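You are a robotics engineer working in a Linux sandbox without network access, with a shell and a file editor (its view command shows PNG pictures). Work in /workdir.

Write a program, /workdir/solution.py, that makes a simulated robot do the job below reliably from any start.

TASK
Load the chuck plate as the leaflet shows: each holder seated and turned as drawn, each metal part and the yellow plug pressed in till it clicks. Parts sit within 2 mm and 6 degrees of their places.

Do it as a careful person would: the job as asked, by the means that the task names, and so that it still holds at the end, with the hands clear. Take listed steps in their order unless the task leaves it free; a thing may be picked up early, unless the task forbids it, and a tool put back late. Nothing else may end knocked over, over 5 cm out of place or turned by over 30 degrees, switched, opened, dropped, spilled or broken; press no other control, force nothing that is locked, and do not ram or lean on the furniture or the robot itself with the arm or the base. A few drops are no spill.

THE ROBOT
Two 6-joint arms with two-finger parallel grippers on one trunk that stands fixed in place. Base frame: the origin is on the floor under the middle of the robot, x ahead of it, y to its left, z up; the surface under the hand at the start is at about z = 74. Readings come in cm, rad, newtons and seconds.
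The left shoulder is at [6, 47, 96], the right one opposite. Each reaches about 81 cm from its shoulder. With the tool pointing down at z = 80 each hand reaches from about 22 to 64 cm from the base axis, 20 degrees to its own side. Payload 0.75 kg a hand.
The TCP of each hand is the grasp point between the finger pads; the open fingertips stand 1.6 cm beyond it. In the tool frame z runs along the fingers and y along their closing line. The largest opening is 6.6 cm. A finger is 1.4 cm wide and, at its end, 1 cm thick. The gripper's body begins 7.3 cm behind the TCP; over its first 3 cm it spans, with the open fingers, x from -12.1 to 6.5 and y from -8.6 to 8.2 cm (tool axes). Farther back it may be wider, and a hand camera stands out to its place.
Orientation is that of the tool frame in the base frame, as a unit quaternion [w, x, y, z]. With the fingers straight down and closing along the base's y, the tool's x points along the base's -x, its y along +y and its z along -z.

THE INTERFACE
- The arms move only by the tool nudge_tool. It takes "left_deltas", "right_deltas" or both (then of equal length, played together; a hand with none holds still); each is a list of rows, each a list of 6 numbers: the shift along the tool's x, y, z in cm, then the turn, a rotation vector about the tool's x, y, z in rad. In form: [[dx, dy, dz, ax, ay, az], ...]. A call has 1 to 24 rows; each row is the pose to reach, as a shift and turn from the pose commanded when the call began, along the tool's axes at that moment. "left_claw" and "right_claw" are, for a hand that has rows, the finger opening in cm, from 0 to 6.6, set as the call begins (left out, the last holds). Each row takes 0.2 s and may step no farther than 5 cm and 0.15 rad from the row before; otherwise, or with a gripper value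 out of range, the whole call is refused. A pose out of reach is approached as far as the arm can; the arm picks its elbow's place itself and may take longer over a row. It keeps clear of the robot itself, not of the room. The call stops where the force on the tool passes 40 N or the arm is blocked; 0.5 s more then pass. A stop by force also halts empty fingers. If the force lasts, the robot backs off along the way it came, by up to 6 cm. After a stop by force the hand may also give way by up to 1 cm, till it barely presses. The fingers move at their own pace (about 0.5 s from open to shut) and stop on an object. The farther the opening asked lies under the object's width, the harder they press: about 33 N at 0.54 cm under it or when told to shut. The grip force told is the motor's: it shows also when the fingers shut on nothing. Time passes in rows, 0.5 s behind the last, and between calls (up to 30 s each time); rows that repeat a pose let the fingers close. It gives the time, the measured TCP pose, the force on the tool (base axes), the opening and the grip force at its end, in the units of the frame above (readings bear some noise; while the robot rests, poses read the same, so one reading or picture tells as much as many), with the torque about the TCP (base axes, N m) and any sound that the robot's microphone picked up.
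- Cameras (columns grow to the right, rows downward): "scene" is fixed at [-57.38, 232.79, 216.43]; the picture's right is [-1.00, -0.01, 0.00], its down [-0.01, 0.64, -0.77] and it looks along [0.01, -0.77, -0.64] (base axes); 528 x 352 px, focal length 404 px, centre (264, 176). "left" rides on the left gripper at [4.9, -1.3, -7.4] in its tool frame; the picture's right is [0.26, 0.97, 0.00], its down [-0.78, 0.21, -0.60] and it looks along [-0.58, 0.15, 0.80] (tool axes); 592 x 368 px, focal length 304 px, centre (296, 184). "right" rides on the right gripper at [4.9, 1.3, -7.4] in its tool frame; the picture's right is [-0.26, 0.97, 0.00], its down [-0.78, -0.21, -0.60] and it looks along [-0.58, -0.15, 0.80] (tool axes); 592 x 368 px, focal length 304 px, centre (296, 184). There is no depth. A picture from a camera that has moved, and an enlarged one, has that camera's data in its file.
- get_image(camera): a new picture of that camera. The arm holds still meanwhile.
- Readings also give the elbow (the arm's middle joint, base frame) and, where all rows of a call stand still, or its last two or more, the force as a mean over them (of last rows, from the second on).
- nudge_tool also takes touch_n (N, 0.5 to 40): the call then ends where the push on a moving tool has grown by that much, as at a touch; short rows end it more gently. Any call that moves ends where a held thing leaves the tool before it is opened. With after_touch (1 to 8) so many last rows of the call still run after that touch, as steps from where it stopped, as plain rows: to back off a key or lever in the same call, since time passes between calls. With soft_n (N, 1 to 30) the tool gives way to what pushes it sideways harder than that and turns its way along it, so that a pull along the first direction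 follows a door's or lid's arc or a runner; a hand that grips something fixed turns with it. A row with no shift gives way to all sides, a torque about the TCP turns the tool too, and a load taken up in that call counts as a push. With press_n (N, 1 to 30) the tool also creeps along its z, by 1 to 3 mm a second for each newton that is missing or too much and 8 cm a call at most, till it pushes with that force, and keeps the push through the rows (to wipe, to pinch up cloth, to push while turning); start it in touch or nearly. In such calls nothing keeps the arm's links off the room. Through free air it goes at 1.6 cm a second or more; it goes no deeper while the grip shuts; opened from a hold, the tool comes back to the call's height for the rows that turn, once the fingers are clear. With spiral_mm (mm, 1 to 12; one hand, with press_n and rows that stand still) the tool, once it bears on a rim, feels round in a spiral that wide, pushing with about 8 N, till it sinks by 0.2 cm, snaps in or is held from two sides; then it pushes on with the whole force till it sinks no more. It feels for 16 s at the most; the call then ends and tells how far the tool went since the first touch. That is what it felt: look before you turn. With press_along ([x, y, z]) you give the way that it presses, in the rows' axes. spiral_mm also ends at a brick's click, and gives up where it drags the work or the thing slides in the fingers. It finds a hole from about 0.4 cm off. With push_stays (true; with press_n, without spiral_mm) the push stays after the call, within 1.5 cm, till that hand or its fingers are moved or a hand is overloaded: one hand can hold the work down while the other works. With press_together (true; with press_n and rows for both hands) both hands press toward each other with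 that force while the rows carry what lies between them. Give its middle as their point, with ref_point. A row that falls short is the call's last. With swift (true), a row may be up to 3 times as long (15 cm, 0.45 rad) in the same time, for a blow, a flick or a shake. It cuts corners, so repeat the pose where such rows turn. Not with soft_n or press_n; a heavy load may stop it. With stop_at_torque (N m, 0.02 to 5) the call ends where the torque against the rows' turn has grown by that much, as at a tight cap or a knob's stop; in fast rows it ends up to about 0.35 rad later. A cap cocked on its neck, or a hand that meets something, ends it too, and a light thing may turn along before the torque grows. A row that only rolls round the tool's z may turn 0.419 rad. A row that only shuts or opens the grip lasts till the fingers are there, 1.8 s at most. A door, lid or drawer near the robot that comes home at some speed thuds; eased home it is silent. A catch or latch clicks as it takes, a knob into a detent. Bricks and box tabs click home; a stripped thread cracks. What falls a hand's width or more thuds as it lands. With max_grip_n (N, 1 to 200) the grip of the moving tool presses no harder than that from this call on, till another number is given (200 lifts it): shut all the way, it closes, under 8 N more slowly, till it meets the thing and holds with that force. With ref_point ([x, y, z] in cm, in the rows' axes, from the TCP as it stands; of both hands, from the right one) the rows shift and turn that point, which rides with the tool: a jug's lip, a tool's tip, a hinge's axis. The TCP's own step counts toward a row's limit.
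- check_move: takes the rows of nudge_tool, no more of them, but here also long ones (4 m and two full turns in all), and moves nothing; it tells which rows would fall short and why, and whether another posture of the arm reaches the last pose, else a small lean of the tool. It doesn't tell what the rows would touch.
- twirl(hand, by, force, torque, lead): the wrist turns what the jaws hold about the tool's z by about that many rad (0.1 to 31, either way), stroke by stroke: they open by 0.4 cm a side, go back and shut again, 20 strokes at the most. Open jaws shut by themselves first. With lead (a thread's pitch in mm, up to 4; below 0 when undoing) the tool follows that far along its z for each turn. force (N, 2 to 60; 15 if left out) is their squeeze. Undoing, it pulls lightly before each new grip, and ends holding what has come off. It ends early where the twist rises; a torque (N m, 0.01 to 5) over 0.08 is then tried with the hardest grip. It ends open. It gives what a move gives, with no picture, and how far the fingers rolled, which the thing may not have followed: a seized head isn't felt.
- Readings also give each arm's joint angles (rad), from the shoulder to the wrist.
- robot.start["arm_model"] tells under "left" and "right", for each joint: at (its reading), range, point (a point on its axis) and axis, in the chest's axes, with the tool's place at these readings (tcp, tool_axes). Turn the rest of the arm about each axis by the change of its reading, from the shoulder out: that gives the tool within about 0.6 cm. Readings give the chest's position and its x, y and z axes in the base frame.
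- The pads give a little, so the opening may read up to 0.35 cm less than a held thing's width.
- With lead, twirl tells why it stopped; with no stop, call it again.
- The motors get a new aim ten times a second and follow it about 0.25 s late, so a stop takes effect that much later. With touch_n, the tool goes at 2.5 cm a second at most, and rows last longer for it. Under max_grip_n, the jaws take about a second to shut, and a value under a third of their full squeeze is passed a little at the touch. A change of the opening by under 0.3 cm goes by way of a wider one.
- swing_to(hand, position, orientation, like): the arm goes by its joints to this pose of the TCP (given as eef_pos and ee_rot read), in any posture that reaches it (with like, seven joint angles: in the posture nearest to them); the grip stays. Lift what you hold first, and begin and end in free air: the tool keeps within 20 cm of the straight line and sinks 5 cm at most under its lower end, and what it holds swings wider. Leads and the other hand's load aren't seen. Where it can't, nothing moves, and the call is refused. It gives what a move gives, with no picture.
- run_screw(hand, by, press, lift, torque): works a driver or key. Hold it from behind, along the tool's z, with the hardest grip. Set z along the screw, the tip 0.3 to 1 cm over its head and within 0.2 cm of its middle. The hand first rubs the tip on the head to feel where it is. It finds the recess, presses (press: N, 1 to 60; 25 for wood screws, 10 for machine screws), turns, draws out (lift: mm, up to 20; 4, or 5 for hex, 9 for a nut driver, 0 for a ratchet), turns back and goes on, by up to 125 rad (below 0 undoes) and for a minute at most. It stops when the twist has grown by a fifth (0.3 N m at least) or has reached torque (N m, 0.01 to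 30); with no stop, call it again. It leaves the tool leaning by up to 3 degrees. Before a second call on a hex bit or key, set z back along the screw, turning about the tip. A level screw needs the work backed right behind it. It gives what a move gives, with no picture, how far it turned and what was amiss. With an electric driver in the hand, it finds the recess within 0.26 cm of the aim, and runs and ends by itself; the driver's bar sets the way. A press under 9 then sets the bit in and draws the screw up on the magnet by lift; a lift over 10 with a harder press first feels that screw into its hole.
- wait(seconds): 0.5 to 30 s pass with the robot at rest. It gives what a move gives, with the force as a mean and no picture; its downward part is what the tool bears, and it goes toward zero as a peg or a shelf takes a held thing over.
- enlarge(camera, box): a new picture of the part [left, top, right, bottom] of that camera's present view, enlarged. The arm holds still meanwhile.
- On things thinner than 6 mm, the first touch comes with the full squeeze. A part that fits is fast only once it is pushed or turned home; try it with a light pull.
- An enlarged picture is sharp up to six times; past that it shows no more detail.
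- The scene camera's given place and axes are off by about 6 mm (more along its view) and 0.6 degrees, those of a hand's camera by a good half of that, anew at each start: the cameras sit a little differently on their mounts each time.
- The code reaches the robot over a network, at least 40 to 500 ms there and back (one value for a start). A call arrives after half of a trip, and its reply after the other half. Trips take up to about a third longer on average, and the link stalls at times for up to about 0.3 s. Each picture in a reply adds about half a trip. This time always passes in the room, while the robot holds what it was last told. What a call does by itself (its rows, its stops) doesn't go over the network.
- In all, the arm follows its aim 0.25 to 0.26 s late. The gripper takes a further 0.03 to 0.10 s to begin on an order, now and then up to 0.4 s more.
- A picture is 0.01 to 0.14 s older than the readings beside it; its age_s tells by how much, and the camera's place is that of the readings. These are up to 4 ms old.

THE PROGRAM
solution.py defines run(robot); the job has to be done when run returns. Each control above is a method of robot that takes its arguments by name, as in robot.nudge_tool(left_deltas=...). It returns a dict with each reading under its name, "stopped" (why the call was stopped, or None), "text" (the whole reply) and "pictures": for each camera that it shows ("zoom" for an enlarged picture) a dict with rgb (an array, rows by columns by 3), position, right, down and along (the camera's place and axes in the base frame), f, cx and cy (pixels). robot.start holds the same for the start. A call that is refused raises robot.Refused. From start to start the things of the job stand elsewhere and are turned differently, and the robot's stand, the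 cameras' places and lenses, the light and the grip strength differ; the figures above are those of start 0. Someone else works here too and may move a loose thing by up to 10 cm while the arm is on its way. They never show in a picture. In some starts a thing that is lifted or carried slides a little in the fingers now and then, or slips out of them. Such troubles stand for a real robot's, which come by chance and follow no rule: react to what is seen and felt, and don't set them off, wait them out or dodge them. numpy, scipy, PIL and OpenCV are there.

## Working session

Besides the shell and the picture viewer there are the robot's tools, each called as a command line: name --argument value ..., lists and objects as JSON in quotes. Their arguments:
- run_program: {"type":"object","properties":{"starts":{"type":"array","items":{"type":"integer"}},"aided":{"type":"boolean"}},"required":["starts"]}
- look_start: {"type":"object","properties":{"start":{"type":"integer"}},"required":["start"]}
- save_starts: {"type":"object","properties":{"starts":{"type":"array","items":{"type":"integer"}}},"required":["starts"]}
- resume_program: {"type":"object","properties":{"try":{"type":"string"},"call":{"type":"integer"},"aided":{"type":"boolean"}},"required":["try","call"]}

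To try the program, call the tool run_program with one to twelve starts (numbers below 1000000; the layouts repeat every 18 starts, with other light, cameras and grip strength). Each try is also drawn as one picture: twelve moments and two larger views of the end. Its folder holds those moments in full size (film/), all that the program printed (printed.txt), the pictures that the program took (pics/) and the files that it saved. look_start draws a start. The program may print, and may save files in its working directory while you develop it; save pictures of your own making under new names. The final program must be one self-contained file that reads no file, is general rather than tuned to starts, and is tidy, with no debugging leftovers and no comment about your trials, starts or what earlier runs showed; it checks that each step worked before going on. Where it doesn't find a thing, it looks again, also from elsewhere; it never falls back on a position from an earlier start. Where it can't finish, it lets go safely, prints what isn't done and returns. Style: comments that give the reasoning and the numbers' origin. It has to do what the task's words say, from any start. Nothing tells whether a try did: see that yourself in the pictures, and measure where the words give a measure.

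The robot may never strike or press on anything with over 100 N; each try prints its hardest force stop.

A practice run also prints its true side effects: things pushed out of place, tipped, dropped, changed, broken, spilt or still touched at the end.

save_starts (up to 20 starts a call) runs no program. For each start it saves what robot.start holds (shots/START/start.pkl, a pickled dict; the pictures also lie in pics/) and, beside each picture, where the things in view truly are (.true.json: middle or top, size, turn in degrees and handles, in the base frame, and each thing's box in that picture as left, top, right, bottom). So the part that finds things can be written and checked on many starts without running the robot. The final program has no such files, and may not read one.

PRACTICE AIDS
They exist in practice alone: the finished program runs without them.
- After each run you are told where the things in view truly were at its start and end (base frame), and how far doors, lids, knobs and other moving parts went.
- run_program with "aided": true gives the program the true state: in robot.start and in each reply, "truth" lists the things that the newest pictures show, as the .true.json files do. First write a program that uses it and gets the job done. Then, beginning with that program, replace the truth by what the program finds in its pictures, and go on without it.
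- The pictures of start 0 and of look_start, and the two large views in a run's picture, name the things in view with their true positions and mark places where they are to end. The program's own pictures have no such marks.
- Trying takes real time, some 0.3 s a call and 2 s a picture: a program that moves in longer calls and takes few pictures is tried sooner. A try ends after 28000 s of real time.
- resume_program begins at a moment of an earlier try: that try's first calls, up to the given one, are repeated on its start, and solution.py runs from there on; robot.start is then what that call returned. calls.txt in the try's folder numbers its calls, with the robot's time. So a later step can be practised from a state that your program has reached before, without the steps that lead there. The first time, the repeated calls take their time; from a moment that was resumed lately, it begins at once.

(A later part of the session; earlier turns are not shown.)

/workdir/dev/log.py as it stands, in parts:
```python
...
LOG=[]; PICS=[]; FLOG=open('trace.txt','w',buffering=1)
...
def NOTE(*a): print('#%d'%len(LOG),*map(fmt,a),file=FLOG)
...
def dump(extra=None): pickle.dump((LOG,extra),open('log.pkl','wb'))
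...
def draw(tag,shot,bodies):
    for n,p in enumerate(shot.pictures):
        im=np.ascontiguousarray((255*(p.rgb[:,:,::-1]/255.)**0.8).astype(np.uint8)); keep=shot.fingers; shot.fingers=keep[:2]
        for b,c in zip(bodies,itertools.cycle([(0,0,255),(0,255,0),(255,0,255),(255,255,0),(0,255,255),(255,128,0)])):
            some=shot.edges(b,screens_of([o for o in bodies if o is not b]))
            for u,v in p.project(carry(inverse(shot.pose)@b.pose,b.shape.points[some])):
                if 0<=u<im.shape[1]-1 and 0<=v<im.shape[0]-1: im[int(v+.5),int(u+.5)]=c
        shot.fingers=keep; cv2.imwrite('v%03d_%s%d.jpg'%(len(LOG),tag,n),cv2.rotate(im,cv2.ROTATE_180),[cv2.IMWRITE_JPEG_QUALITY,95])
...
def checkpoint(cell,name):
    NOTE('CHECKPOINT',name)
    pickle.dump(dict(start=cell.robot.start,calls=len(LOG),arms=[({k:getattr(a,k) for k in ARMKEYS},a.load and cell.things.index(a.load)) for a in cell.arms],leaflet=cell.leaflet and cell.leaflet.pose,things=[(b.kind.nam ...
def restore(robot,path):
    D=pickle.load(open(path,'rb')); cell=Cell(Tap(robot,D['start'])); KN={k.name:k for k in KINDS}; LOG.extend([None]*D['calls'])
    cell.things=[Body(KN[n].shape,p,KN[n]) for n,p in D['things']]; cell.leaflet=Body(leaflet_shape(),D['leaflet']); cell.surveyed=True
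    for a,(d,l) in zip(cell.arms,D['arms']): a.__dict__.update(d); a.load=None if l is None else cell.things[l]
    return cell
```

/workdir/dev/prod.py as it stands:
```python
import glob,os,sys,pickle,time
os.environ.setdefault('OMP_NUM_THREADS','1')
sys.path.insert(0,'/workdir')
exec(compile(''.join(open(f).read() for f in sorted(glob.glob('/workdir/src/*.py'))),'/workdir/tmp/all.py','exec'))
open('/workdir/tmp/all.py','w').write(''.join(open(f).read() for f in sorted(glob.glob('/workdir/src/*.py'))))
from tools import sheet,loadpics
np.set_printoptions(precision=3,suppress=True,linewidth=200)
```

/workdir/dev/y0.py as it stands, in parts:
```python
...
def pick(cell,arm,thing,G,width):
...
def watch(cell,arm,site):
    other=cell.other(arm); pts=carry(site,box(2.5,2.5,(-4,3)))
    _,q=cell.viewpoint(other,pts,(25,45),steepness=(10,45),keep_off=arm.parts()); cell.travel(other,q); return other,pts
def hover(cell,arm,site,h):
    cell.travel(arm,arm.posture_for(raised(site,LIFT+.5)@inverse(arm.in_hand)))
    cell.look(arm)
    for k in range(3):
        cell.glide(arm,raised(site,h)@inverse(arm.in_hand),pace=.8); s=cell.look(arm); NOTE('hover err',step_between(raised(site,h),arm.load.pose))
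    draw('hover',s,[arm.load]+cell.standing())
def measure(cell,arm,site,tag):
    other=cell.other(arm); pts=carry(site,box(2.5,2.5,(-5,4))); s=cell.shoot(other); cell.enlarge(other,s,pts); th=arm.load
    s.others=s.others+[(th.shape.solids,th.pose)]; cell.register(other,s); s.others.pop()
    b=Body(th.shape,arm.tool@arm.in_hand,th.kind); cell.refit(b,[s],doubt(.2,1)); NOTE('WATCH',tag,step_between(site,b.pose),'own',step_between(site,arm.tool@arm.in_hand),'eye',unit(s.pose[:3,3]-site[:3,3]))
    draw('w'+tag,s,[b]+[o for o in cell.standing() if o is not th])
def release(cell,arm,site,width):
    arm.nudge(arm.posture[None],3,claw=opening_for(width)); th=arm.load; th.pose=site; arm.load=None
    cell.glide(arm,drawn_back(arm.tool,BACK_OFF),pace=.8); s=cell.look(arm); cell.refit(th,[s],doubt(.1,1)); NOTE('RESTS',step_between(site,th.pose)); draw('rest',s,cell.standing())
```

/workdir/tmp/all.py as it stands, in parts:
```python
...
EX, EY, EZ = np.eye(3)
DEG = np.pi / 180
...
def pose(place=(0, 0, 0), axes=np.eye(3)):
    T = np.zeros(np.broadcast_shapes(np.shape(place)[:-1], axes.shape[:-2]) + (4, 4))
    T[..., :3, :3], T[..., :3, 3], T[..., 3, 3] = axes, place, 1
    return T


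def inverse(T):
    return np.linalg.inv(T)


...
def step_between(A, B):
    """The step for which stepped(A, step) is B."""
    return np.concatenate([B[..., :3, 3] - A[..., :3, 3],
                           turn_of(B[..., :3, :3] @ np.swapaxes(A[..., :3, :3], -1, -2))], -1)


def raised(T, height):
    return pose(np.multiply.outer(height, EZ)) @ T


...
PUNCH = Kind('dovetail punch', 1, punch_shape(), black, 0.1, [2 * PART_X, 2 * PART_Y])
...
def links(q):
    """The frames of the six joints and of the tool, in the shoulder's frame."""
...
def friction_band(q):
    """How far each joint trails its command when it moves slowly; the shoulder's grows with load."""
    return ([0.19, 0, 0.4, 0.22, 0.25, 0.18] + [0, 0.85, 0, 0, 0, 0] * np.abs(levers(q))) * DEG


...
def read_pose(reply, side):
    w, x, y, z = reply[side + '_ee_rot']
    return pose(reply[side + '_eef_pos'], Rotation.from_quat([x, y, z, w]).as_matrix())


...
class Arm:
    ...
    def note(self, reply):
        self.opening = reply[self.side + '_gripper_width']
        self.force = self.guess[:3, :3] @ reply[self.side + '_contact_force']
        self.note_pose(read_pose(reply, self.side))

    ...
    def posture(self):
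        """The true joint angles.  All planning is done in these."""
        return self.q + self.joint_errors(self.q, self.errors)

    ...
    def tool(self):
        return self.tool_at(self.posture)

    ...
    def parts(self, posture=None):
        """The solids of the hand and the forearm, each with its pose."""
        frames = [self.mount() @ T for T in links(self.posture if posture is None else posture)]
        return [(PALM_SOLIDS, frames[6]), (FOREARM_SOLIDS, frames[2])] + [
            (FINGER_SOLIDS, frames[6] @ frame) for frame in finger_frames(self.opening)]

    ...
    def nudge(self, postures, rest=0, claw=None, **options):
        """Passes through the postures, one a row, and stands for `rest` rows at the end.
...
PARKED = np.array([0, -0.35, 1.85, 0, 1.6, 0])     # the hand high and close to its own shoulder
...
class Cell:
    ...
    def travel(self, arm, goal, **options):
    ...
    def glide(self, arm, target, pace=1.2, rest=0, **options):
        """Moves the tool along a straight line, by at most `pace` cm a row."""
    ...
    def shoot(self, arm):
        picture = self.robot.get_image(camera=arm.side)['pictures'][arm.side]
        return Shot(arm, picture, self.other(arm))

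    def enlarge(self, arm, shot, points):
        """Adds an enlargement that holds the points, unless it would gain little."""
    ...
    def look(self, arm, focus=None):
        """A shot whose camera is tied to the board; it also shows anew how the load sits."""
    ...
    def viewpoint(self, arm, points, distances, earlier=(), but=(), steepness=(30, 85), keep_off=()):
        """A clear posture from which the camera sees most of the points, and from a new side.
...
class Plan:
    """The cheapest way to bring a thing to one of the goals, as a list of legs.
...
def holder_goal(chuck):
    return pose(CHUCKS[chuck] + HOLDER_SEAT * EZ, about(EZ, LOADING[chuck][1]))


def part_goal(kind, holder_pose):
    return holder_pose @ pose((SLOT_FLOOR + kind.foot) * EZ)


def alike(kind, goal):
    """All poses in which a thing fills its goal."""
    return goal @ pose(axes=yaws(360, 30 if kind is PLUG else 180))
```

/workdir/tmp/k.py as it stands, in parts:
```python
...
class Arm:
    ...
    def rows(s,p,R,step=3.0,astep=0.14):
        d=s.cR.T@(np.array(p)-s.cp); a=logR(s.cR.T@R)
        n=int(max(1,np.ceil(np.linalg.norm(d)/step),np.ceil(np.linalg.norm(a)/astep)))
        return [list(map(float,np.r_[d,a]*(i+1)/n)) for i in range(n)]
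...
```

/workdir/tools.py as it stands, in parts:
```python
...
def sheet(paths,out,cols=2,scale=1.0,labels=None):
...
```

```bash
cd /workdir; ls runs/011_start1/film runs/011_start1/pics | tail -30; python3 - <<'E'
import cv2,glob
f=sorted(glob.glob('/workdir/runs/011_start1/film/*'))
for x in f[-3:]: print(x,cv2.imread(x).shape if x.endswith('png') else '')
E
python3 - <<'E'
import sys; sys.path.insert(0,'/workdir/dev')
from prod import *
L,_=pickle.load(open('runs/011_start1/log.pkl','rb'))
for i in (84,86,88,90,91,92,94):
    n,k,r=L[i]
    print(i+1,len(k['left_deltas']),r['clock'],r['left_eef_pos'],r['left_elbow'],r['left_grip_force'],[ (t['name'],t['centre'],t.get('tilt'),t.get('yaw')) for t in r.get('truth',[]) if 'holder' in t['name']])
for i in (89,93):
    print(i+1,[ (t['name'],t['centre'],t.get('tilt'),t.get('yaw')) for t in L[i][2].get('truth',[]) if 'holder' in t['name']])
print(np.array(L[94][1]['left_deltas']))
E
```

```text
081_left.json
081_left.png
083_left.json
083_left.png
085_left.json
085_left.png
087_left.json
087_left.png
089_right.json
089_right.png
090_zoom.json
090_zoom.png
096_right.json
096_right.png
097_zoom.json
097_zoom.png
099_right.json
099_right.png
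100_zoom.json
100_zoom.png
104_left.json
104_left.png
108_left.json
108_left.png
111_left.json
111_left.png
113_left.json
113_left.png
117_left.json
117_left.png
/workdir/runs/011_start1/film/09_199s.png (400, 640, 3)
/workdir/runs/011_start1/film/10_222s.png (400, 640, 3)
/workdir/runs/011_start1/film/11_244s.png (400, 640, 3)
85 23 233.8 [57.55, 16.15, 86.57] [30.41, 34.91, 109.26] 0.1 [('sprung holder', [57.8, 14.2, 79.0], 0, -4.0), ('sprung holder', [58.9, 5.7, 79.0], 0, 56.0), ('sprung holder', [36.5, 9.5, 80.8], 0, -90.0)]
87 5 235.6 [57.7, 15.29, 84.38] [31.39, 34.28, 107.91] 0.0 [('sprung holder', [57.8, 14.2, 79.0], 0, -4.0), ('sprung holder', [58.9, 5.7, 79.0], 0, 56.0), ('sprung holder', [36.5, 9.5, 80.8], 0, -90.0)]
89 7 237.8 [57.54, 13.82, 81.04] [31.5, 32.94, 105.6] 0.0 [('sprung holder', [57.8, 14.2, 79.0], 0, -4.0), ('sprung holder', [58.9, 5.7, 79.0], 0, 56.0), ('sprung holder', [36.5, 9.5, 80.8], 0, -90.0)]
91 1 238.8 [57.54, 13.76, 80.99] [31.1, 33.08, 106.41] 0.0 [('sprung holder', [57.8, 14.2, 79.0], 0, -4.0), ('sprung holder', [58.9, 5.7, 79.0], 0, 56.0), ('sprung holder', [36.5, 9.5, 80.8], 0, -90.0)]
92 4 240.2 [57.49, 13.76, 80.95] [31.36, 32.99, 106.71] 24.0 [('sprung holder', [57.8, 14.2, 79.0], 0, -4.0), ('sprung holder', [58.9, 5.7, 79.0], 0, 56.0), ('sprung holder', [36.5, 9.5, 80.8], 0, -90.0)]
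93 12 242.3 [57.49, 14.36, 81.76] [31.13, 33.07, 106.55] 23.7 [('sprung holder', [57.7, 14.8, 79.8], 1, -4.0), ('sprung holder', [58.9, 5.7, 79.0], 0, 56.0), ('sprung holder', [36.5, 9.5, 80.8], 0, -90.0)]
95 5 244.1 [57.37, 14.98, 81.98] [31.12, 33.48, 107.05] 23.7 [('sprung holder', [57.6, 15.4, 79.9], 1, -5.0), ('sprung holder', [58.9, 5.7, 79.0], 0, 56.0), ('sprung holder', [36.5, 9.5, 80.8], 0, -90.0)]
90 [('sprung holder', [57.8, 14.2, 79.0], 0, -4.0), ('sprung holder', [58.9, 5.7, 79.0], 0, 56.0), ('sprung holder', [36.5, 9.5, 80.8], 0, -90.0)]
94 [('sprung holder', [57.7, 14.8, 79.7], 1, -4.0), ('sprung holder', [58.9, 5.7, 79.0], 0, 56.0), ('sprung holder', [36.5, 9.5, 80.8], 0, -90.0)]
[[-0.209  0.086 -0.497 -0.005 -0.005  0.002]
 [ 0.146  0.215 -2.215 -0.006 -0.004  0.008]
 [ 0.557  0.448 -4.333 -0.007 -0.003  0.015]
 [ 0.859  0.688 -6.044 -0.008 -0.002  0.021]
 [ 0.967  0.792 -6.696 -0.009 -0.002  0.024]]
```

```bash
cd /workdir; cat build.sh; cat > dev/y2.py <<'E'
def run(robot):
    cell=restore(robot,'/workdir/runs/011_start1/cp_hover2.pkl'); L,R=cell.arms
    for a in cell.arms: a.note(robot.start); a.lead[:]=0
    L.load=None
    def up(d,n=2):
        T=read_pose(cell.robot.last if hasattr(cell.robot,'__dict__') and 'last' in cell.robot.__dict__ else robot.start,'left')
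        v=T[:3,:3].T@np.array(d,float)
        r=cell.robot.nudge_tool(left_deltas=[np.r_[v*(k+1)/n,0,0,0].tolist() for k in range(n)])
        print(d,r['left_eef_pos'],r['left_joint angles'],r['left_contact_force'],r['left_moment'],r['stopped']); L.note(r); return r
    for k in range(5): up([0,0,.8])
    pts=np.array([[22,9,0.],[22,9,10],[20,9,5],[25,9,5],[22,12,15]])
    for st in ((10,35),):
        _,q=cell.viewpoint(R,pts,(25,45),steepness=st,keep_off=L.parts()); cell.travel(R,q); s=cell.shoot(R); cell.enlarge(R,s,pts); draw('x',s,[])
    cell.robot.enlarge(camera='scene',box=[340,110,480,210])
    for k in range(3): up([0,0,.8])
E
./build.sh dev/log.py dev/y0.py dev/y2.py
```

```text
#!/bin/bash
# usage: build.sh [extra files appended]  -> solution.py
cat src/*.py "$@" > solution.py
```

resume_program --try "011_start1" --call 92 --aided true

```text
start 1: the program crashed; ended at 253 s after 10 calls; force stops 0; side effects: load holder0 is still touched; picture: runs/012_start1/film.png
truly, at the start (base frame, cm): sprung holder middle [57.8, 14.2, 79.0], turned -4.0 degrees; sprung holder middle [58.9, 5.7, 79.0], turned 56.0 degrees; sprung holder middle [60.6, 28.7, 79.0], turned -107.0 degrees; slit block middle [61.2, -21.1, 79.1], turned 143.0 degrees; brass comb middle [52.2, -21.5, 78.3], turned -108.0 degrees; dovetail punch middle [47.0, -5.7, 78.8], turned 74.0 degrees; blanking plug middle [33.8, -31.4, 76.0], turned -38.0 degrees; chuck plate middle [35.7, 5.0, 77.9], turned -90.0 degrees; chuck kit board middle [42.0, 3.0, 76.9], turned -90.0 degrees
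truly, at the end (base frame, cm): sprung holder middle [57.4, 14.6, 81.1], turned -4.0 degrees; sprung holder middle [58.9, 5.7, 79.0], turned 56.0 degrees; sprung holder middle [36.5, 9.5, 80.8], turned -90.0 degrees; slit block middle [61.2, -21.1, 79.1], turned 143.0 degrees; brass comb middle [52.2, -21.5, 78.3], turned -108.0 degrees; dovetail punch middle [47.0, -5.7, 78.8], turned 74.0 degrees; chuck kit board middle [42.0, 3.0, 76.9], turned -90.0 degrees; chuck plate middle [35.7, 5.0, 77.9], turned -90.0 degrees; chuck plate leaflet middle [78.4, -3.8, 87.3], turned -94.0 degrees; red parts case middle [48.0, -45.5, 74.8], turned 7.0 degrees
truly, parts that move: brown mailer left inner wall turns from 90 (shut) to 0 (open) degrees: 0 at the start, 0 to 0 on the way, 0 at the end; brown mailer left wall top turns from 90 (shut) to 0 (open) degrees: 0 at the start, 0 to 0 on the way, 0 at the end; brown mailer left outer wall turns from 90 (shut) to 0 (open) degrees: -0 at the start, -0 to -0 on the way, -0 at the end; brown mailer left front ear turns from 90 (shut) to 0 (open) degrees: -0 at the start, -0 to -0 on the way, -0 at the end; brown mailer left back ear turns from 90 (shut) to 0 (open) degrees: 0 at the start, 0 to 0 on the way, 0 at the end; brown mailer left lid wing turns from 90 (shut) to 0 (open) degrees: 0 at the start, 0 to 0 on the way, 0 at the end
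[0, 0, 0.8] [57.4, 13.97, 81.07] [0.503, 1.023, 0.0, 0.754, 0.225, 1.225, 1.932] [-10.7, 5.9, -6.9] [-0.26, -0.31, 0.09] None
[0, 0, 0.8] [57.39, 14.07, 81.18] [0.503, 1.023, 0.0, 0.749, 0.222, 1.234, 1.932] [-4.0, 1.5, -9.7] [-0.33, -0.57, 0.08] None
[0, 0, 0.8] [57.41, 14.24, 81.38] [0.499, 1.023, 0.0, 0.744, 0.22, 1.244, 1.934] [4.9, -3.3, -14.9] [-0.37, -0.75, 0.13] None
[0, 0, 0.8] [57.42, 14.55, 81.89] [0.496, 1.019, 0.0, 0.73, 0.216, 1.271, 1.939] [5.2, -1.1, -11.7] [-0.1, -0.31, 0.03] None
[0, 0, 0.8] [57.03, 14.28, 82.58] [0.503, 1.011, 0.0, 0.724, 0.216, 1.295, 1.95] [5.6, -3.4, -12.1] [-0.03, -0.33, 0.05] None
Traceback (most recent call last):
  File "solution.py", line 1584, in run
    for k in range(3): up([0,0,.8])
                       ~~^^^^^^^^^^
  File "solution.py", line 1575, in up
    T=read_pose(cell.robot.last if hasattr(cell.robot,'__dict__') and 'last' in cell.robot.__dict__ else robot.start,'left')
  File "solution.py", line 478, in read_pose
    w, x, y, z = reply[side + '_ee_rot']
                 ~~~~~^^^^^^^^^^^^^^^^^^
KeyError: 'left_ee_rot'
```

```bash
cd /workdir; cat > dev/y2.py <<'E'
def run(robot):
    L,_=pickle.load(open('/workdir/runs/011_start1/log.pkl','rb')); rows=np.array(L[92][1]['left_deltas']); st={'r':robot.start}
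    def go(tag,rows):
        r=robot.nudge_tool(left_deltas=np.array(rows).tolist()); st['r']=r
        print(tag,r['clock'],r['left_eef_pos'],np.array(r['left_joint angles'])[[1,3,5]],r['left_contact_force'],r['left_moment'][:2],(r['stopped'] or '')[:20]); return r
    def up(d,n=2):
        v=read_pose(st['r'],'left')[:3,:3].T@np.array(d,float); go(d,[np.r_[v*(k+1)/n,0,0,0] for k in range(n)])
    go('7rows',rows[:7]); up([0,0,1.5],4); up([0,0,-1.5],3); go('again',rows); up([0,0,-4],6); up([0,0,5],3); up([0,0,-5],3); up([-4,2,0],4);up([4,-2,0],4);up([-4,2,0],2);up([4,-2,0],2)
E
./build.sh dev/log.py dev/y0.py dev/y2.py
```

```text
(no output)
```

resume_program --try "011_start1" --call 92

```text
start 1: the program ran to its end; ended at 256 s after 11 calls; force stops 1, the hardest at 40 N; side effects: load holder0 is still touched; picture: runs/013_start1/film.png
truly, at the start (base frame, cm): sprung holder middle [57.8, 14.2, 79.0], turned -4.0 degrees; sprung holder middle [58.9, 5.7, 79.0], turned 56.0 degrees; sprung holder middle [60.6, 28.7, 79.0], turned -107.0 degrees; slit block middle [61.2, -21.1, 79.1], turned 143.0 degrees; brass comb middle [52.2, -21.5, 78.3], turned -108.0 degrees; dovetail punch middle [47.0, -5.7, 78.8], turned 74.0 degrees; blanking plug middle [33.8, -31.4, 76.0], turned -38.0 degrees; chuck plate middle [35.7, 5.0, 77.9], turned -90.0 degrees; chuck kit board middle [42.0, 3.0, 76.9], turned -90.0 degrees
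truly, at the end (base frame, cm): sprung holder middle [58.1, 13.9, 82.0], turned -5.0 degrees; sprung holder middle [58.9, 5.7, 79.0], turned 56.0 degrees; sprung holder middle [36.5, 9.5, 80.8], turned -90.0 degrees; slit block middle [61.2, -21.1, 79.1], turned 143.0 degrees; brass comb middle [52.2, -21.5, 78.3], turned -108.0 degrees; dovetail punch middle [47.0, -5.7, 78.8], turned 74.0 degrees; chuck kit board middle [42.0, 3.0, 76.9], turned -90.0 degrees; chuck plate middle [35.7, 5.0, 77.9], turned -90.0 degrees; chuck plate leaflet middle [78.4, -3.8, 87.3], turned -94.0 degrees; blue parts case middle [34.0, -46.0, 74.8], turned -8.0 degrees; brown mailer left inner wall middle [38.1, -57.6, 74.1], turned to 0.0 degrees (shut 90.0, open 0.0); red parts case middle [48.0, -45.5, 74.8], turned 7.0 degrees; brown mailer left wall top middle [38.1, -60.7, 74.1], turned to 0.0 degrees (shut 90.0, open 0.0); brown mailer left front ear middle [30.1, -65.0, 74.1], turned to -0.0 degrees (shut 90.0, open 0.0); brown mailer left outer wall middle [38.1, -64.0, 74.1], turned to -0.0 degrees (shut 90.0, open 0.0); brown mailer left back ear middle [46.1, -64.9, 74.1], turned to 0.0 degrees (shut 90.0, open 0.0)
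truly, parts that move: brown mailer left inner wall turns from 90 (shut) to 0 (open) degrees: 0 at the start, 0 to 0 on the way, 0 at the end; brown mailer left wall top turns from 90 (shut) to 0 (open) degrees: 0 at the start, 0 to 0 on the way, 0 at the end; brown mailer left front ear turns from 90 (shut) to 0 (open) degrees: -0 at the start, -0 to -0 on the way, -0 at the end; brown mailer left outer wall turns from 90 (shut) to 0 (open) degrees: -0 at the start, -0 to -0 on the way, -0 at the end; brown mailer left back ear turns from 90 (shut) to 0 (open) degrees: 0 at the start, 0 to 0 on the way, 0 at the end
7rows 241.5 [57.11, 14.07, 83.75] [0.98 0.74 1.28] [4.2, -2.1, -12.8] [-0.21, -0.24] 
[0, 0, 1.5] 242.9 [57.32, 13.93, 85.6] [0.98 0.69 1.33] [2.1, -1.6, -10.7] [-0.21, -0.25] 
[0, 0, -1.5] 244.1 [57.59, 13.83, 85.21] [0.98 0.7  1.3 ] [21.4, -11.7, -3.0] [0.18, 0.24] 
again 247.0 [57.54, 13.9, 91.54] [0.95 0.54 1.48] [-2.2, 2.5, -9.8] [-0.15, -0.25] 
[0, 0, -4] 248.8 [57.74, 13.79, 87.72] [0.96 0.65 1.36] [24.4, -13.9, -3.9] [0.33, 0.18] 
[0, 0, 5] 250.0 [57.52, 13.66, 93.94] [0.94 0.48 1.52] [-21.4, 10.9, -7.7] [-0.19, -0.3] 
[0, 0, -5] 251.2 [57.51, 13.79, 87.33] [0.96 0.67 1.35] [27.7, -15.4, -4.2] [0.3, 0.13] 
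[-4, 2, 0] 252.6 [53.6, 15.88, 87.28] [0.73 1.1  1.15] [20.0, -11.8, -6.0] [0.26, 0.19] 
[4, -2, 0] 253.9 [57.47, 13.7, 89.11] [0.91 0.7  1.33] [-22.4, 11.4, -5.6] [-0.16, -0.22] 
[-4, 2, 0] 255.0 [55.33, 14.92, 84.91] [0.88 0.89 1.25] [-18.0, 9.7, -3.4] [-0.11, -0.18] stopped in row 2 (le
[4, -2, 0] 255.9 [58.52, 13.28, 84.3] [1.21 0.28 1.54] [-10.8, 5.1, -3.0] [-0.14, -0.16]
```

```bash
cd /workdir; cat dev/p1.py dev/p4.py
python3 - <<'E'
import json,glob
for k in range(18):
    d=json.load(open(glob.glob(f'/workdir/shots/{k}/pics/*scene.true.json')[0]))
    d=d if isinstance(d,list) else d.get('things',d)
    P=[t for t in d if t['name']=='chuck plate'][0]['centre']
    print(k,P[:2],' '.join('%s(%.0f,%.0f,%.1f%s)'%({'sprung holder':'H','slit block':'S','brass comb':'C','dovetail punch':'D','blanking plug':'P'}[t['name']],t['centre'][0]-P[0],t['centre'][1]-P[1],t['centre'][2]-75,'' if not t.get('tilt') else ' t%d'%t['tilt']) for t in d if t['name'] in ('sprung holder','slit block','brass comb','dovetail punch','blanking plug')))
E
```

```text
exec(open('dev/prod.py').read()); exec(open('dev/data.py').read())
KN={k.name:k for k in KINDS}
def mkcell(k):
    L,X=pickle.load(open(f'/workdir/runs/{RUNS.get(k,"010")}_start{k}/log.pkl','rb'))
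    class R: start=X['start']
    cell=Cell(R); F,Lp,P=pickle.load(open(f'tmp/found{k}.pkl','rb'))
    for a,(g,e,s) in zip(cell.arms,X['arms']): a.guess,a.errors,a.spread=g,e,s
    cell.leaflet=Body(leaflet_shape(),Lp); cell.things=[Body(KN[n].shape,p,KN[n]) for n,p in F]; cell.surveyed=True
    return cell
def descr(th,p):
    at=th.pose; out=[]
    for a,g,to in p.legs:
        l=[np.arccos(-(T@th.kind.grasps[g])[2,2])/DEG for T in (at,to)]; at=to
        out.append('%s w%.1f %.0f>%.0f@%.0f,%.0f,%.0f%s'%(a.side[0],th.kind.widths[g],*l,*to[:3,3],'' if to[2,2]>.9 else 'L'))
    return '%s %.1f [%s]'%(th.kind.name[-4:],p.cost,'; '.join(out))
if __name__=='__main__':
  for k in map(int,sys.argv[1:]):
    cell=mkcell(k); t=time.time(); H=[b for b in cell.things if b.kind is HOLDER]; C=[1,2,4]; out=[]
    while H:
        PL={(h,c):Plan(cell,h,alike(HOLDER,holder_goal(c)),direct=True) for h in H for c in C}
        perm=min((list(zip(H,p)) for p in itertools.permutations(C)),key=lambda ps:sum(min(PL[x].cost,14) for x in ps))
        h,c=min(perm,key=lambda x:PL[x].cost); out.append(descr(h,Plan(cell,h,alike(HOLDER,holder_goal(c))))); h.pose=holder_goal(c); H.remove(h); C.remove(c)
    for c in (2,4,1):
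        kind=LOADING[c][0]; th=[b for b in cell.things if b.kind is kind][0]; g=part_goal(kind,holder_goal(c))
        out.append(descr(th,Plan(cell,th,alike(kind,g)))); th.pose=g
    th=[b for b in cell.things if b.kind is PLUG][0]
    out.append(descr(th,Plan(cell,th,alike(PLUG,pose(CHUCKS[3]+.32*EZ)))))
    print(k,'t%.0f'%(time.time()-t),' '.join(out),flush=True)
__name__='x'; exec(open('dev/p1.py').read())
JOINTS_LOW[2]=0.38; JOINTS_LOW[4]=0.12
rng=np.random.default_rng(0)
BODY={HOLDER:box(2.48,2.48,(0.12,4.98)),COMB:box(PART_X,PART_Y,3.3),PUNCH:box(PART_X,PART_Y,(-3.8,.98)),SLIT_BLOCK:box(PART_X,PART_Y,5.1)}
CASES=[(6,27.6,2.2),(7,24.3,6.4),(10,26.5,-11.5),(12,25.4,-6.6),(14,27.3,12.3),(16,26,-4.8),(16,28.3,14.4),(16,28.6,5.4),(17,10,6.2)]
def trial(cell,th,axis,mis):
    obs=cell.obstacles(cell.arms[0],[th],False)[0:1]+cell.obstacles(cell.arms[0],[th],False)[2:]; res=[]
    if axis=='spigot': lo,hi=np.array([-.3,0,-4.7]),np.array([.3,0,-1.2]); op=3.4
    else:
        lo,hi=BODY[th.kind].min(0)+.6,BODY[th.kind].max(0)-.6; op=OPEN if (hi-lo)[axis]>2 else 5.2; lo[axis]=hi[axis]=(lo+hi)[axis]/2
    def ev(arm,u):
        P=lo+(hi-lo)*u[:,:3].clip(0,1); m=(2*u[:,3:5].clip(0,1)-1)*mis*DEG; m=m/np.maximum(1,norm(m)/(mis*DEG+1e-9))[:,None]
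        if axis=='spigot': S=about(EZ,7*u[:,5]); P=(S@P[...,None])[...,0]; A=S
        else: A=[about(EZ,np.pi/2),np.eye(3),about(EX,np.pi/2)][axis]@about(EZ,np.pi*(u[:,5]>.5))
        tools=th.pose@drawn_back(pose(P,A@about(EY,7*u[:,6])@turn(np.insert(m,1,0,axis=1))),PAD); q=arm.posture_for(tools)
        w=norm(carry(inverse(arm.mount()),drawn_back(tools,HAND)[:,:3,3])); lee=np.where(w>60.3,60.3-w,np.minimum(20*leeway(q),9))+1
        k=np.argsort(-lee)[:500]; k=k[(tools[k,2,2]<0)]; M=np.full((len(u),4),-9.); 
        fing=np.vstack([carry(f,FINGER_SKIN) for f in finger_frames(op)]); f,r=carry(tools[k],fing),carry(tools[k],PALM_SKIN)
        M[k]=np.c_[lee[k],gaps(f,obs)*2.5,gaps(r,obs),gaps(np.concatenate([f,r],1),screens_of([th]))*3.5]
        return M,tools,P
    for arm in cell.arms:
        if norm(th.pose[:3,3]-arm.mount()[:3,3])>82: continue
        u=rng.uniform(0,1,(2000,7))
        for s in (.1,.1,.05,.05,.03,.02,.01,.01,.005):
            M,tools,P=ev(arm,u); o=np.argsort(-M.min(1))[:25]; j=o[0]; best=(M[j].min(),'%s %.1f %s ln%.0f P%s'%(arm.side[0],M[j].min(),M[j].round(1),np.arccos(-tools[j,2,2])/DEG,P[j].round(1)))
            u=np.vstack([u[o],u[o][rng.integers(25,size=475)]+rng.normal(0,s,(475,7))*[3,3,3,3,3,1,1]])
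        res.append(best)
    return max(res)
for k,x,y in CASES[int(sys.argv[1])::2]:
    cell=mkcell(k); th=min(cell.things,key=lambda b:norm(b.pose[:2,3]-[x,y])); cell.things=[b for b in cell.things if b is th or b.kind is not HOLDER]
    print(k,th.kind.name,x,y)
    for axis in (0,1,2,'spigot'):
        if axis=='spigot' and th.kind is not HOLDER: continue
        for mis in (0,15,30):
            r=trial(cell,th,axis,mis)
            if r[0]>.3: print('   ',axis,mis,r[1],flush=True)
            if r[0]>1.2: break
0 [35.7, 5.0] H(4,24,2.5 t90) H(22,25,4.0) H(28,11,1.5 t90) S(16,-4,5.1) C(26,-26,2.3) D(5,-24,3.8) P(11,-9,2.0)
1 [35.7, 5.0] H(22,9,4.0) H(23,1,4.0) H(25,24,4.0) S(26,-26,4.1) C(16,-26,3.3) D(11,-11,3.8) P(-2,-36,1.0)
2 [35.7, 0.0] H(25,5,4.0) H(11,-6,5.0) H(18,-8,5.0) S(-5,-26,5.1) C(27,-23,0.3 t90) D(12,-31,3.8) P(2,-22,2.0)
3 [35.7, -5.0] H(23,27,4.0) H(12,11,5.3 t3) H(23,-9,4.0) S(13,-12,5.1) C(-7,-31,3.3) D(24,-25,2.8) P(9,-24,2.0)
4 [35.7, 15.0] H(24,2,4.0) H(24,14,4.0) H(15,-6,5.0) S(5,-28,5.1) C(11,-19,3.3) D(26,-8,2.8) P(20,-31,2.0)
5 [35.7, -5.0] H(12,31,4.0) H(9,10,2.9 t61) H(24,18,4.0) S(1,-39,0.3 t90) C(19,-1,3.3) D(12,-28,3.8) P(19,-10,2.0)
6 [40.7, 10.0] H(10,-3,5.0) H(25,23,4.0) H(28,2,1.5 t90) S(9,-25,5.1) C(-8,-28,3.3) D(13,-32,3.8)
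7 [35.7, -5.0] H(14,31,4.0) H(25,17,4.0) H(24,6,1.8 t90) S(17,-14,5.1) C(8,-30,3.3) D(10,1,3.8) P(-6,-31,2.0)
8 [35.7, -5.0] H(20,29,4.0) H(10,4,5.0) H(23,1,4.0) S(4,-36,4.1) C(10,-4,3.3) D(12,-31,3.8) P(25,-16,1.0)
9 [35.7, 0.0] H(10,15,5.0) H(24,17,4.0) H(24,3,4.0) S(30,-9,1.4 t90) C(8,-36,0.3 t90) D(13,-23,3.8)
10 [40.7, -10.0] H(18,32,4.0) H(9,14,4.0 t44) H(24,-19,4.0) S(11,-25,5.1) C(26,-12,0.3 t90) D(-8,-31,3.8) P(-2,-22,2.0)
11 [35.7, -5.0] H(10,-0,2.8 t90) H(23,-2,4.0) H(19,30,4.0) S(10,-17,5.1) C(26,-23,0.3 t90) D(8,-28,3.8) P(14,-6,2.0)Traceback (most recent call last):
  File "<stdin>", line 5, in <module>
IndexError: list index out of range
```

```bash
cd /workdir; cat > dev/y2.py <<'E'
def run(robot):
    cell=restore(robot,'/workdir/runs/011_start1/cp_hover2.pkl'); L,R=cell.arms; LOG.extend([None]*11)
    for a in cell.arms: a.note(robot.start); a.lead[:]=0
    H=L.load; H.pose=holder_goal(2); L.load=None
    try:
        th=[b for b in cell.things if b.kind is PUNCH][0]; kind=th.kind
        goal=part_goal(kind,H.pose); p=Plan(cell,th,alike(kind,goal)); NOTE('plan',p.cost,[(a.side,kind.widths[g],s[:3,3]) for a,g,s in p.legs])
        for arm,g,site in p.legs:
            pick(cell,arm,th,kind.grasps[g],kind.widths[g])
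            if site is p.legs[-1][2]: break
            hover(cell,arm,site,1); cell.glide(arm,raised(site,-.2)@inverse(arm.in_hand),pace=.4); release(cell,arm,site,kind.widths[g])
        NOTE('lean',np.arccos(-(site@kind.grasps[g])[2,2])/DEG)
        hover(cell,arm,site,2.9); watch(cell,arm,site); measure(cell,arm,site,'hover'); checkpoint(cell,'part')
        cell.glide(arm,raised(site,2.2)@inverse(arm.in_hand),pace=.3); cell.look(arm); NOTE('at rim',step_between(site,arm.load.pose))
        arm.nudge(arm.posture[None],4,press_n=25,spiral_mm=5,press_along=(arm.tool[:3,:3].T@-EZ).tolist()); s=cell.look(arm); NOTE('after',step_between(site,arm.load.pose)); draw('in',s,[th,H])
        measure(cell,arm,site,'press')
        release(cell,arm,site,kind.widths[g])
    finally: dump()
E
./build.sh dev/log.py dev/y0.py dev/y2.py
sed -i "s/other=\[l for l in r\['text'\].split('\\\\n') if not l.startswith(('left_','right_','chest','clock'))\]/other=[l for l in r['text'].split('\\\\n') if not l.startswith(('left_','right_','chest','clock','left joints','right joints','stops so far'))]/" dev/log.py; grep -n "other=" dev/log.py; ./build.sh dev/log.py dev/y0.py dev/y2.py
```

```text
21:                other=[l for l in r['text'].split('\n') if not l.startswith(('left_','right_','chest','clock','left joints','right joints','stops so far'))]
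```

resume_program --try "011_start1" --call 81 --aided true

```text
start 1: the program ran to its end; ended at 281 s after 33 calls; force stops 0; side effects: none; picture: runs/014_start1/film.png
truly, at the start (base frame, cm): sprung holder middle [57.8, 14.2, 79.0], turned -4.0 degrees; sprung holder middle [58.9, 5.7, 79.0], turned 56.0 degrees; sprung holder middle [60.6, 28.7, 79.0], turned -107.0 degrees; slit block middle [61.2, -21.1, 79.1], turned 143.0 degrees; brass comb middle [52.2, -21.5, 78.3], turned -108.0 degrees; dovetail punch middle [47.0, -5.7, 78.8], turned 74.0 degrees; blanking plug middle [33.8, -31.4, 76.0], turned -38.0 degrees; chuck plate middle [35.7, 5.0, 77.9], turned -90.0 degrees; chuck kit board middle [42.0, 3.0, 76.9], turned -90.0 degrees
truly, at the end (base frame, cm): sprung holder middle [57.8, 14.2, 79.0], turned -4.0 degrees; sprung holder middle [58.9, 5.7, 79.0], turned 56.0 degrees; sprung holder middle [36.5, 9.5, 80.8], turned -90.0 degrees; slit block middle [61.2, -21.1, 79.1], turned 143.0 degrees; brass comb middle [52.2, -21.5, 78.3], turned -108.0 degrees; dovetail punch middle [36.1, 1.5, 82.0], turned -13.0 degrees; blanking plug middle [33.8, -31.4, 76.0], turned -38.0 degrees; chuck plate middle [35.7, 5.0, 77.9], turned -90.0 degrees; chuck kit board middle [42.0, 3.0, 76.9], turned -90.0 degrees; chuck plate leaflet middle [78.4, -3.8, 87.3], turned -94.0 degrees
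truly, parts that move: brown mailer left inner wall turns from 90 (shut) to 0 (open) degrees: 0 at the start, 0 to 0 on the way, 0 at the end; brown mailer left wall top turns from 90 (shut) to 0 (open) degrees: 0 at the start, 0 to 0 on the way, 0 at the end; brown mailer left outer wall turns from 90 (shut) to 0 (open) degrees: -0 at the start, -0 to -0 on the way, -0 at the end; brown mailer left front ear turns from 90 (shut) to 0 (open) degrees: -0 at the start, -0 to -0 on the way, -0 at the end; brown mailer left back ear turns from 90 (shut) to 0 (open) degrees: 0 at the start, 0 to 0 on the way, 0 at the end; brown mailer left lid wing turns from 90 (shut) to 0 (open) degrees: 0 at the start, 0 to 0 on the way, 0 at the end
```

```bash
cd /workdir; grep -v " reg \|nudge {} " runs/014_start1/trace.txt | cut -c1-330; python3 -c "
from tools import *
import glob
f=sorted(glob.glob('runs/014_start1/v*.jpg')); print(f); sheet([x for x in f if any(t in x for t in ('hover0','in0','whover1','wpress1'))][-4:],'tmp/a.png')"
```

```text
#81 plan 5.95 [('right', np.float64(4.9), array([ 0.8,  4.5, 12.2]))]
#81 PICK dovetail punch right 4.90 lean 29.91
#84 refit dovetail punch 0 0.98 35.58 [-0.02 0.03 -0.00|0.1 -0.0 -0.1]
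#84 tool err [0.24 0.04 -5.74|-0.3 0.3 -0.1]
#86 refit dovetail punch 0 0.97 35.94 [0.00 0.01 0.01|0.0 0.1 0.1]
#86 tool err [0.41 0.21 -3.10|-0.3 0.7 0.2]
#88 refit dovetail punch 0 0.99 36.37 [-0.01 -0.03 0.05|-0.2 -0.0 0.0]
#88 tool err [0.26 0.06 0.45|-0.3 0.2 0.3]
#90 closed 4.86
#91 lifted 4.86 [  1.9    1.61 -14.21]
#92 refit dovetail punch 0 0.99 31.61 [-0.02 0.00 -0.02|-0.1 0.2 0.4]
#92 in hand [-0.32 0.03 -0.32|-0.6 -0.4 -0.5]
#92 lean 30.00
#96 refit dovetail punch 0 0.99 31.54 [0.00 0.01 -0.00|-0.1 0.0 -0.2]
#98 refit dovetail punch 0 0.98 32.07 [-0.01 -0.02 -0.00|-0.2 0.0 0.6]
#98 hover err [0.20 -0.00 0.04|-0.1 -0.1 0.3]
#100 refit dovetail punch 0 0.99 31.67 [0.01 0.02 0.00|0.2 -0.0 -0.3]
#100 hover err [0.12 0.11 -0.20|0.5 -0.0 -0.4]
#102 refit dovetail punch 0 0.99 31.54 [0.00 0.00 -0.00|0.0 0.0 -0.3]
#102 hover err [-0.00 -0.00 -0.30|0.0 0.0 -0.4]
#105 refit dovetail punch 0 0.98 33.14 [-0.06 -0.20 0.05|0.9 -0.7 0.1]
#105 WATCH hover [-0.07 -0.21 2.64|0.9 -0.7 -0.3] own [-0.01 -0.01 2.59|0.0 -0.0 -0.4] eye [0.08 0.81 0.59]
#105 CHECKPOINT part
#107 refit dovetail punch 0 0.99 31.54 [0.00 0.00 -0.00|-0.0 -0.0 -0.1]
#107 at rim [-0.00 0.11 2.46|0.3 0.1 0.1]
#108   nudge {'press_n': 25, 'spiral_mm': 5, 'press_along': [0.5007908523895302, 0.005182262601675225, 0.8655528096640291]} t276 F [1.9, 4.1, 5.9] w 4.86 the right tool went since the first touch: [0.07, 0.33, -0.15]
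#109 refit dovetail punch 0 0.64 31.63 [-0.00 0.00 0.04|1.3 0.4 0.0]
#109 after [0.34 0.98 2.40|4.9 0.3 -3.2]
#111 refit dovetail punch 0 0.95 36.10 [-0.09 -0.20 -0.12|3.0 -0.9 -0.3]
#111 WATCH press [0.24 0.79 2.27|8.0 -0.6 -3.6] own [0.33 0.99 2.38|4.9 0.3 -3.3] eye [0.08 0.8  0.59]
#114 refit dovetail punch 0 0.43 28.48 [0.03 0.29 -0.31|-1.5 1.0 0.4]
#114 refit dovetail punch 4 0.46 28.28 [-0.50 0.51 -0.41|4.4 -1.2 -3.2]
#114 refit dovetail punch 25 0.57 27.61 [-0.42 0.99 -0.65|5.1 -2.6 -3.1]
#114 RESTS [0.00 0.00 0.00|0.0 0.0 0.0]
['runs/014_start1/v084_pick0.jpg', 'runs/014_start1/v086_pick0.jpg', 'runs/014_start1/v088_pick0.jpg', 'runs/014_start1/v092_lift0.jpg', 'runs/014_start1/v102_hover0.jpg', 'runs/014_start1/v105_whover0.jpg', 'runs/014_start1/v105_whover1.jpg', 'runs/014_start1/v109_in0.jpg', 'runs/014_start1/v111_wpress0.jpg', 'runs/014_start1/v111_wpress1.jpg', 'runs/014_start1/v114_rest0.jpg']
```

View /workdir/tmp/a.png

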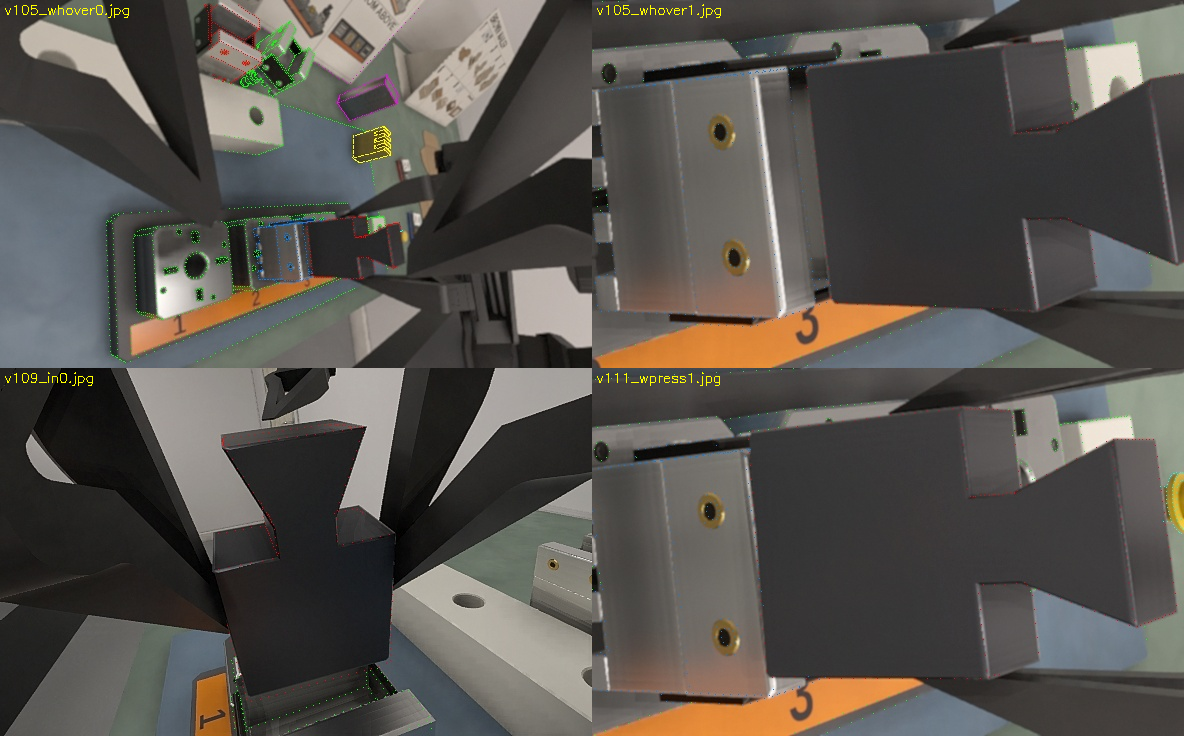

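```bash
cd /workdir; tail -12 runs/014_start1/calls.txt; grep " reg " runs/014_start1/trace.txt | tail -6; cat > dev/y2.py <<'E'
def run(robot):
    cell=restore(robot,'/workdir/runs/014_start1/cp_part.pkl'); L,R=cell.arms; out=[]
    cell.glide(R,raised(R.tool,4))
    for arm in (R,L):
        if arm is L: cell.travel(L,PARKED)
        cmd=arm.q+arm.lead
        for j in range(6):
            d=friction_band(arm.q)[j]*.6
            for s in [1]*4+[-1]*8+[1]*6+[-1]*2:
                new=cmd.copy(); new[j]+=s*d; T=links(np.array([cmd,new]))[6]; row=step_between(pose(),inverse(T[0])@T[1]).tolist()
                r=robot.nudge_tool(**{arm.side+'_deltas':[row]*4}); cmd=new; arm.note(r)
                out.append((arm.side,j,cmd,arm.q,r[arm.side+'_contact_force'],r[arm.side+'_moment'],r['text']))
    pickle.dump(out,open('loops.pkl','wb'))
E
./build.sh dev/log.py dev/y0.py dev/y2.py
```

```text
103 255.8 s nudge_tool
104 255.8 s get_image
105 255.9 s enlarge
106 257.4 s nudge_tool
107 257.5 s get_image
108 275.8 s nudge_tool
109 275.8 s get_image
110 276.0 s get_image
111 276.1 s enlarge
112 277.7 s nudge_tool
113 280.7 s nudge_tool
114 280.7 s get_image
#102 reg right 0 0.98 72.91 [0.02 0.01 0.03|0.0 0.1 0.0]
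#105 reg left 0 0.86 309.29 [-0.18 0.05 -0.12|-0.2 -0.3 0.0]
#107 reg right 0 0.96 72.52 [0.04 -0.01 0.01|0.0 0.0 0.1]
#109 reg right 0 0.98 77.64 [0.02 -0.02 0.04|-0.0 0.0 0.1]
#111 reg left 0 0.83 298.52 [0.03 -0.14 -0.01|-0.2 -0.3 -0.0]
#114 reg right 0 0.99 130.54 [0.02 0.05 0.00|0.0 -0.0 0.1]
```

resume_program --try "014_start1" --call 105

```text
start 1: the program ran to its end; ended at 591 s after 242 calls; force stops 1, the hardest at 40 N; side effects: load punch is still touched; picture: runs/015_start1/film.png
truly, at the start (base frame, cm): sprung holder middle [57.8, 14.2, 79.0], turned -4.0 degrees; sprung holder middle [58.9, 5.7, 79.0], turned 56.0 degrees; sprung holder middle [60.6, 28.7, 79.0], turned -107.0 degrees; slit block middle [61.2, -21.1, 79.1], turned 143.0 degrees; brass comb middle [52.2, -21.5, 78.3], turned -108.0 degrees; dovetail punch middle [47.0, -5.7, 78.8], turned 74.0 degrees; blanking plug middle [33.8, -31.4, 76.0], turned -38.0 degrees; chuck plate middle [35.7, 5.0, 77.9], turned -90.0 degrees; chuck kit board middle [42.0, 3.0, 76.9], turned -90.0 degrees
truly, at the end (base frame, cm): sprung holder middle [57.8, 14.2, 79.0], turned -4.0 degrees; sprung holder middle [58.9, 5.7, 79.0], turned 56.0 degrees; sprung holder middle [36.5, 9.5, 80.8], turned -90.0 degrees; slit block middle [61.2, -21.1, 79.1], turned 143.0 degrees; brass comb middle [52.2, -21.5, 78.3], turned -108.0 degrees; dovetail punch middle [36.5, 9.1, 90.0], turned 89.0 degrees; chuck plate middle [35.7, 5.0, 77.9], turned -90.0 degrees; chuck kit board middle [42.0, 3.0, 76.9], turned -90.0 degrees; chuck plate leaflet middle [78.4, -3.8, 87.3], turned -94.0 degrees
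```

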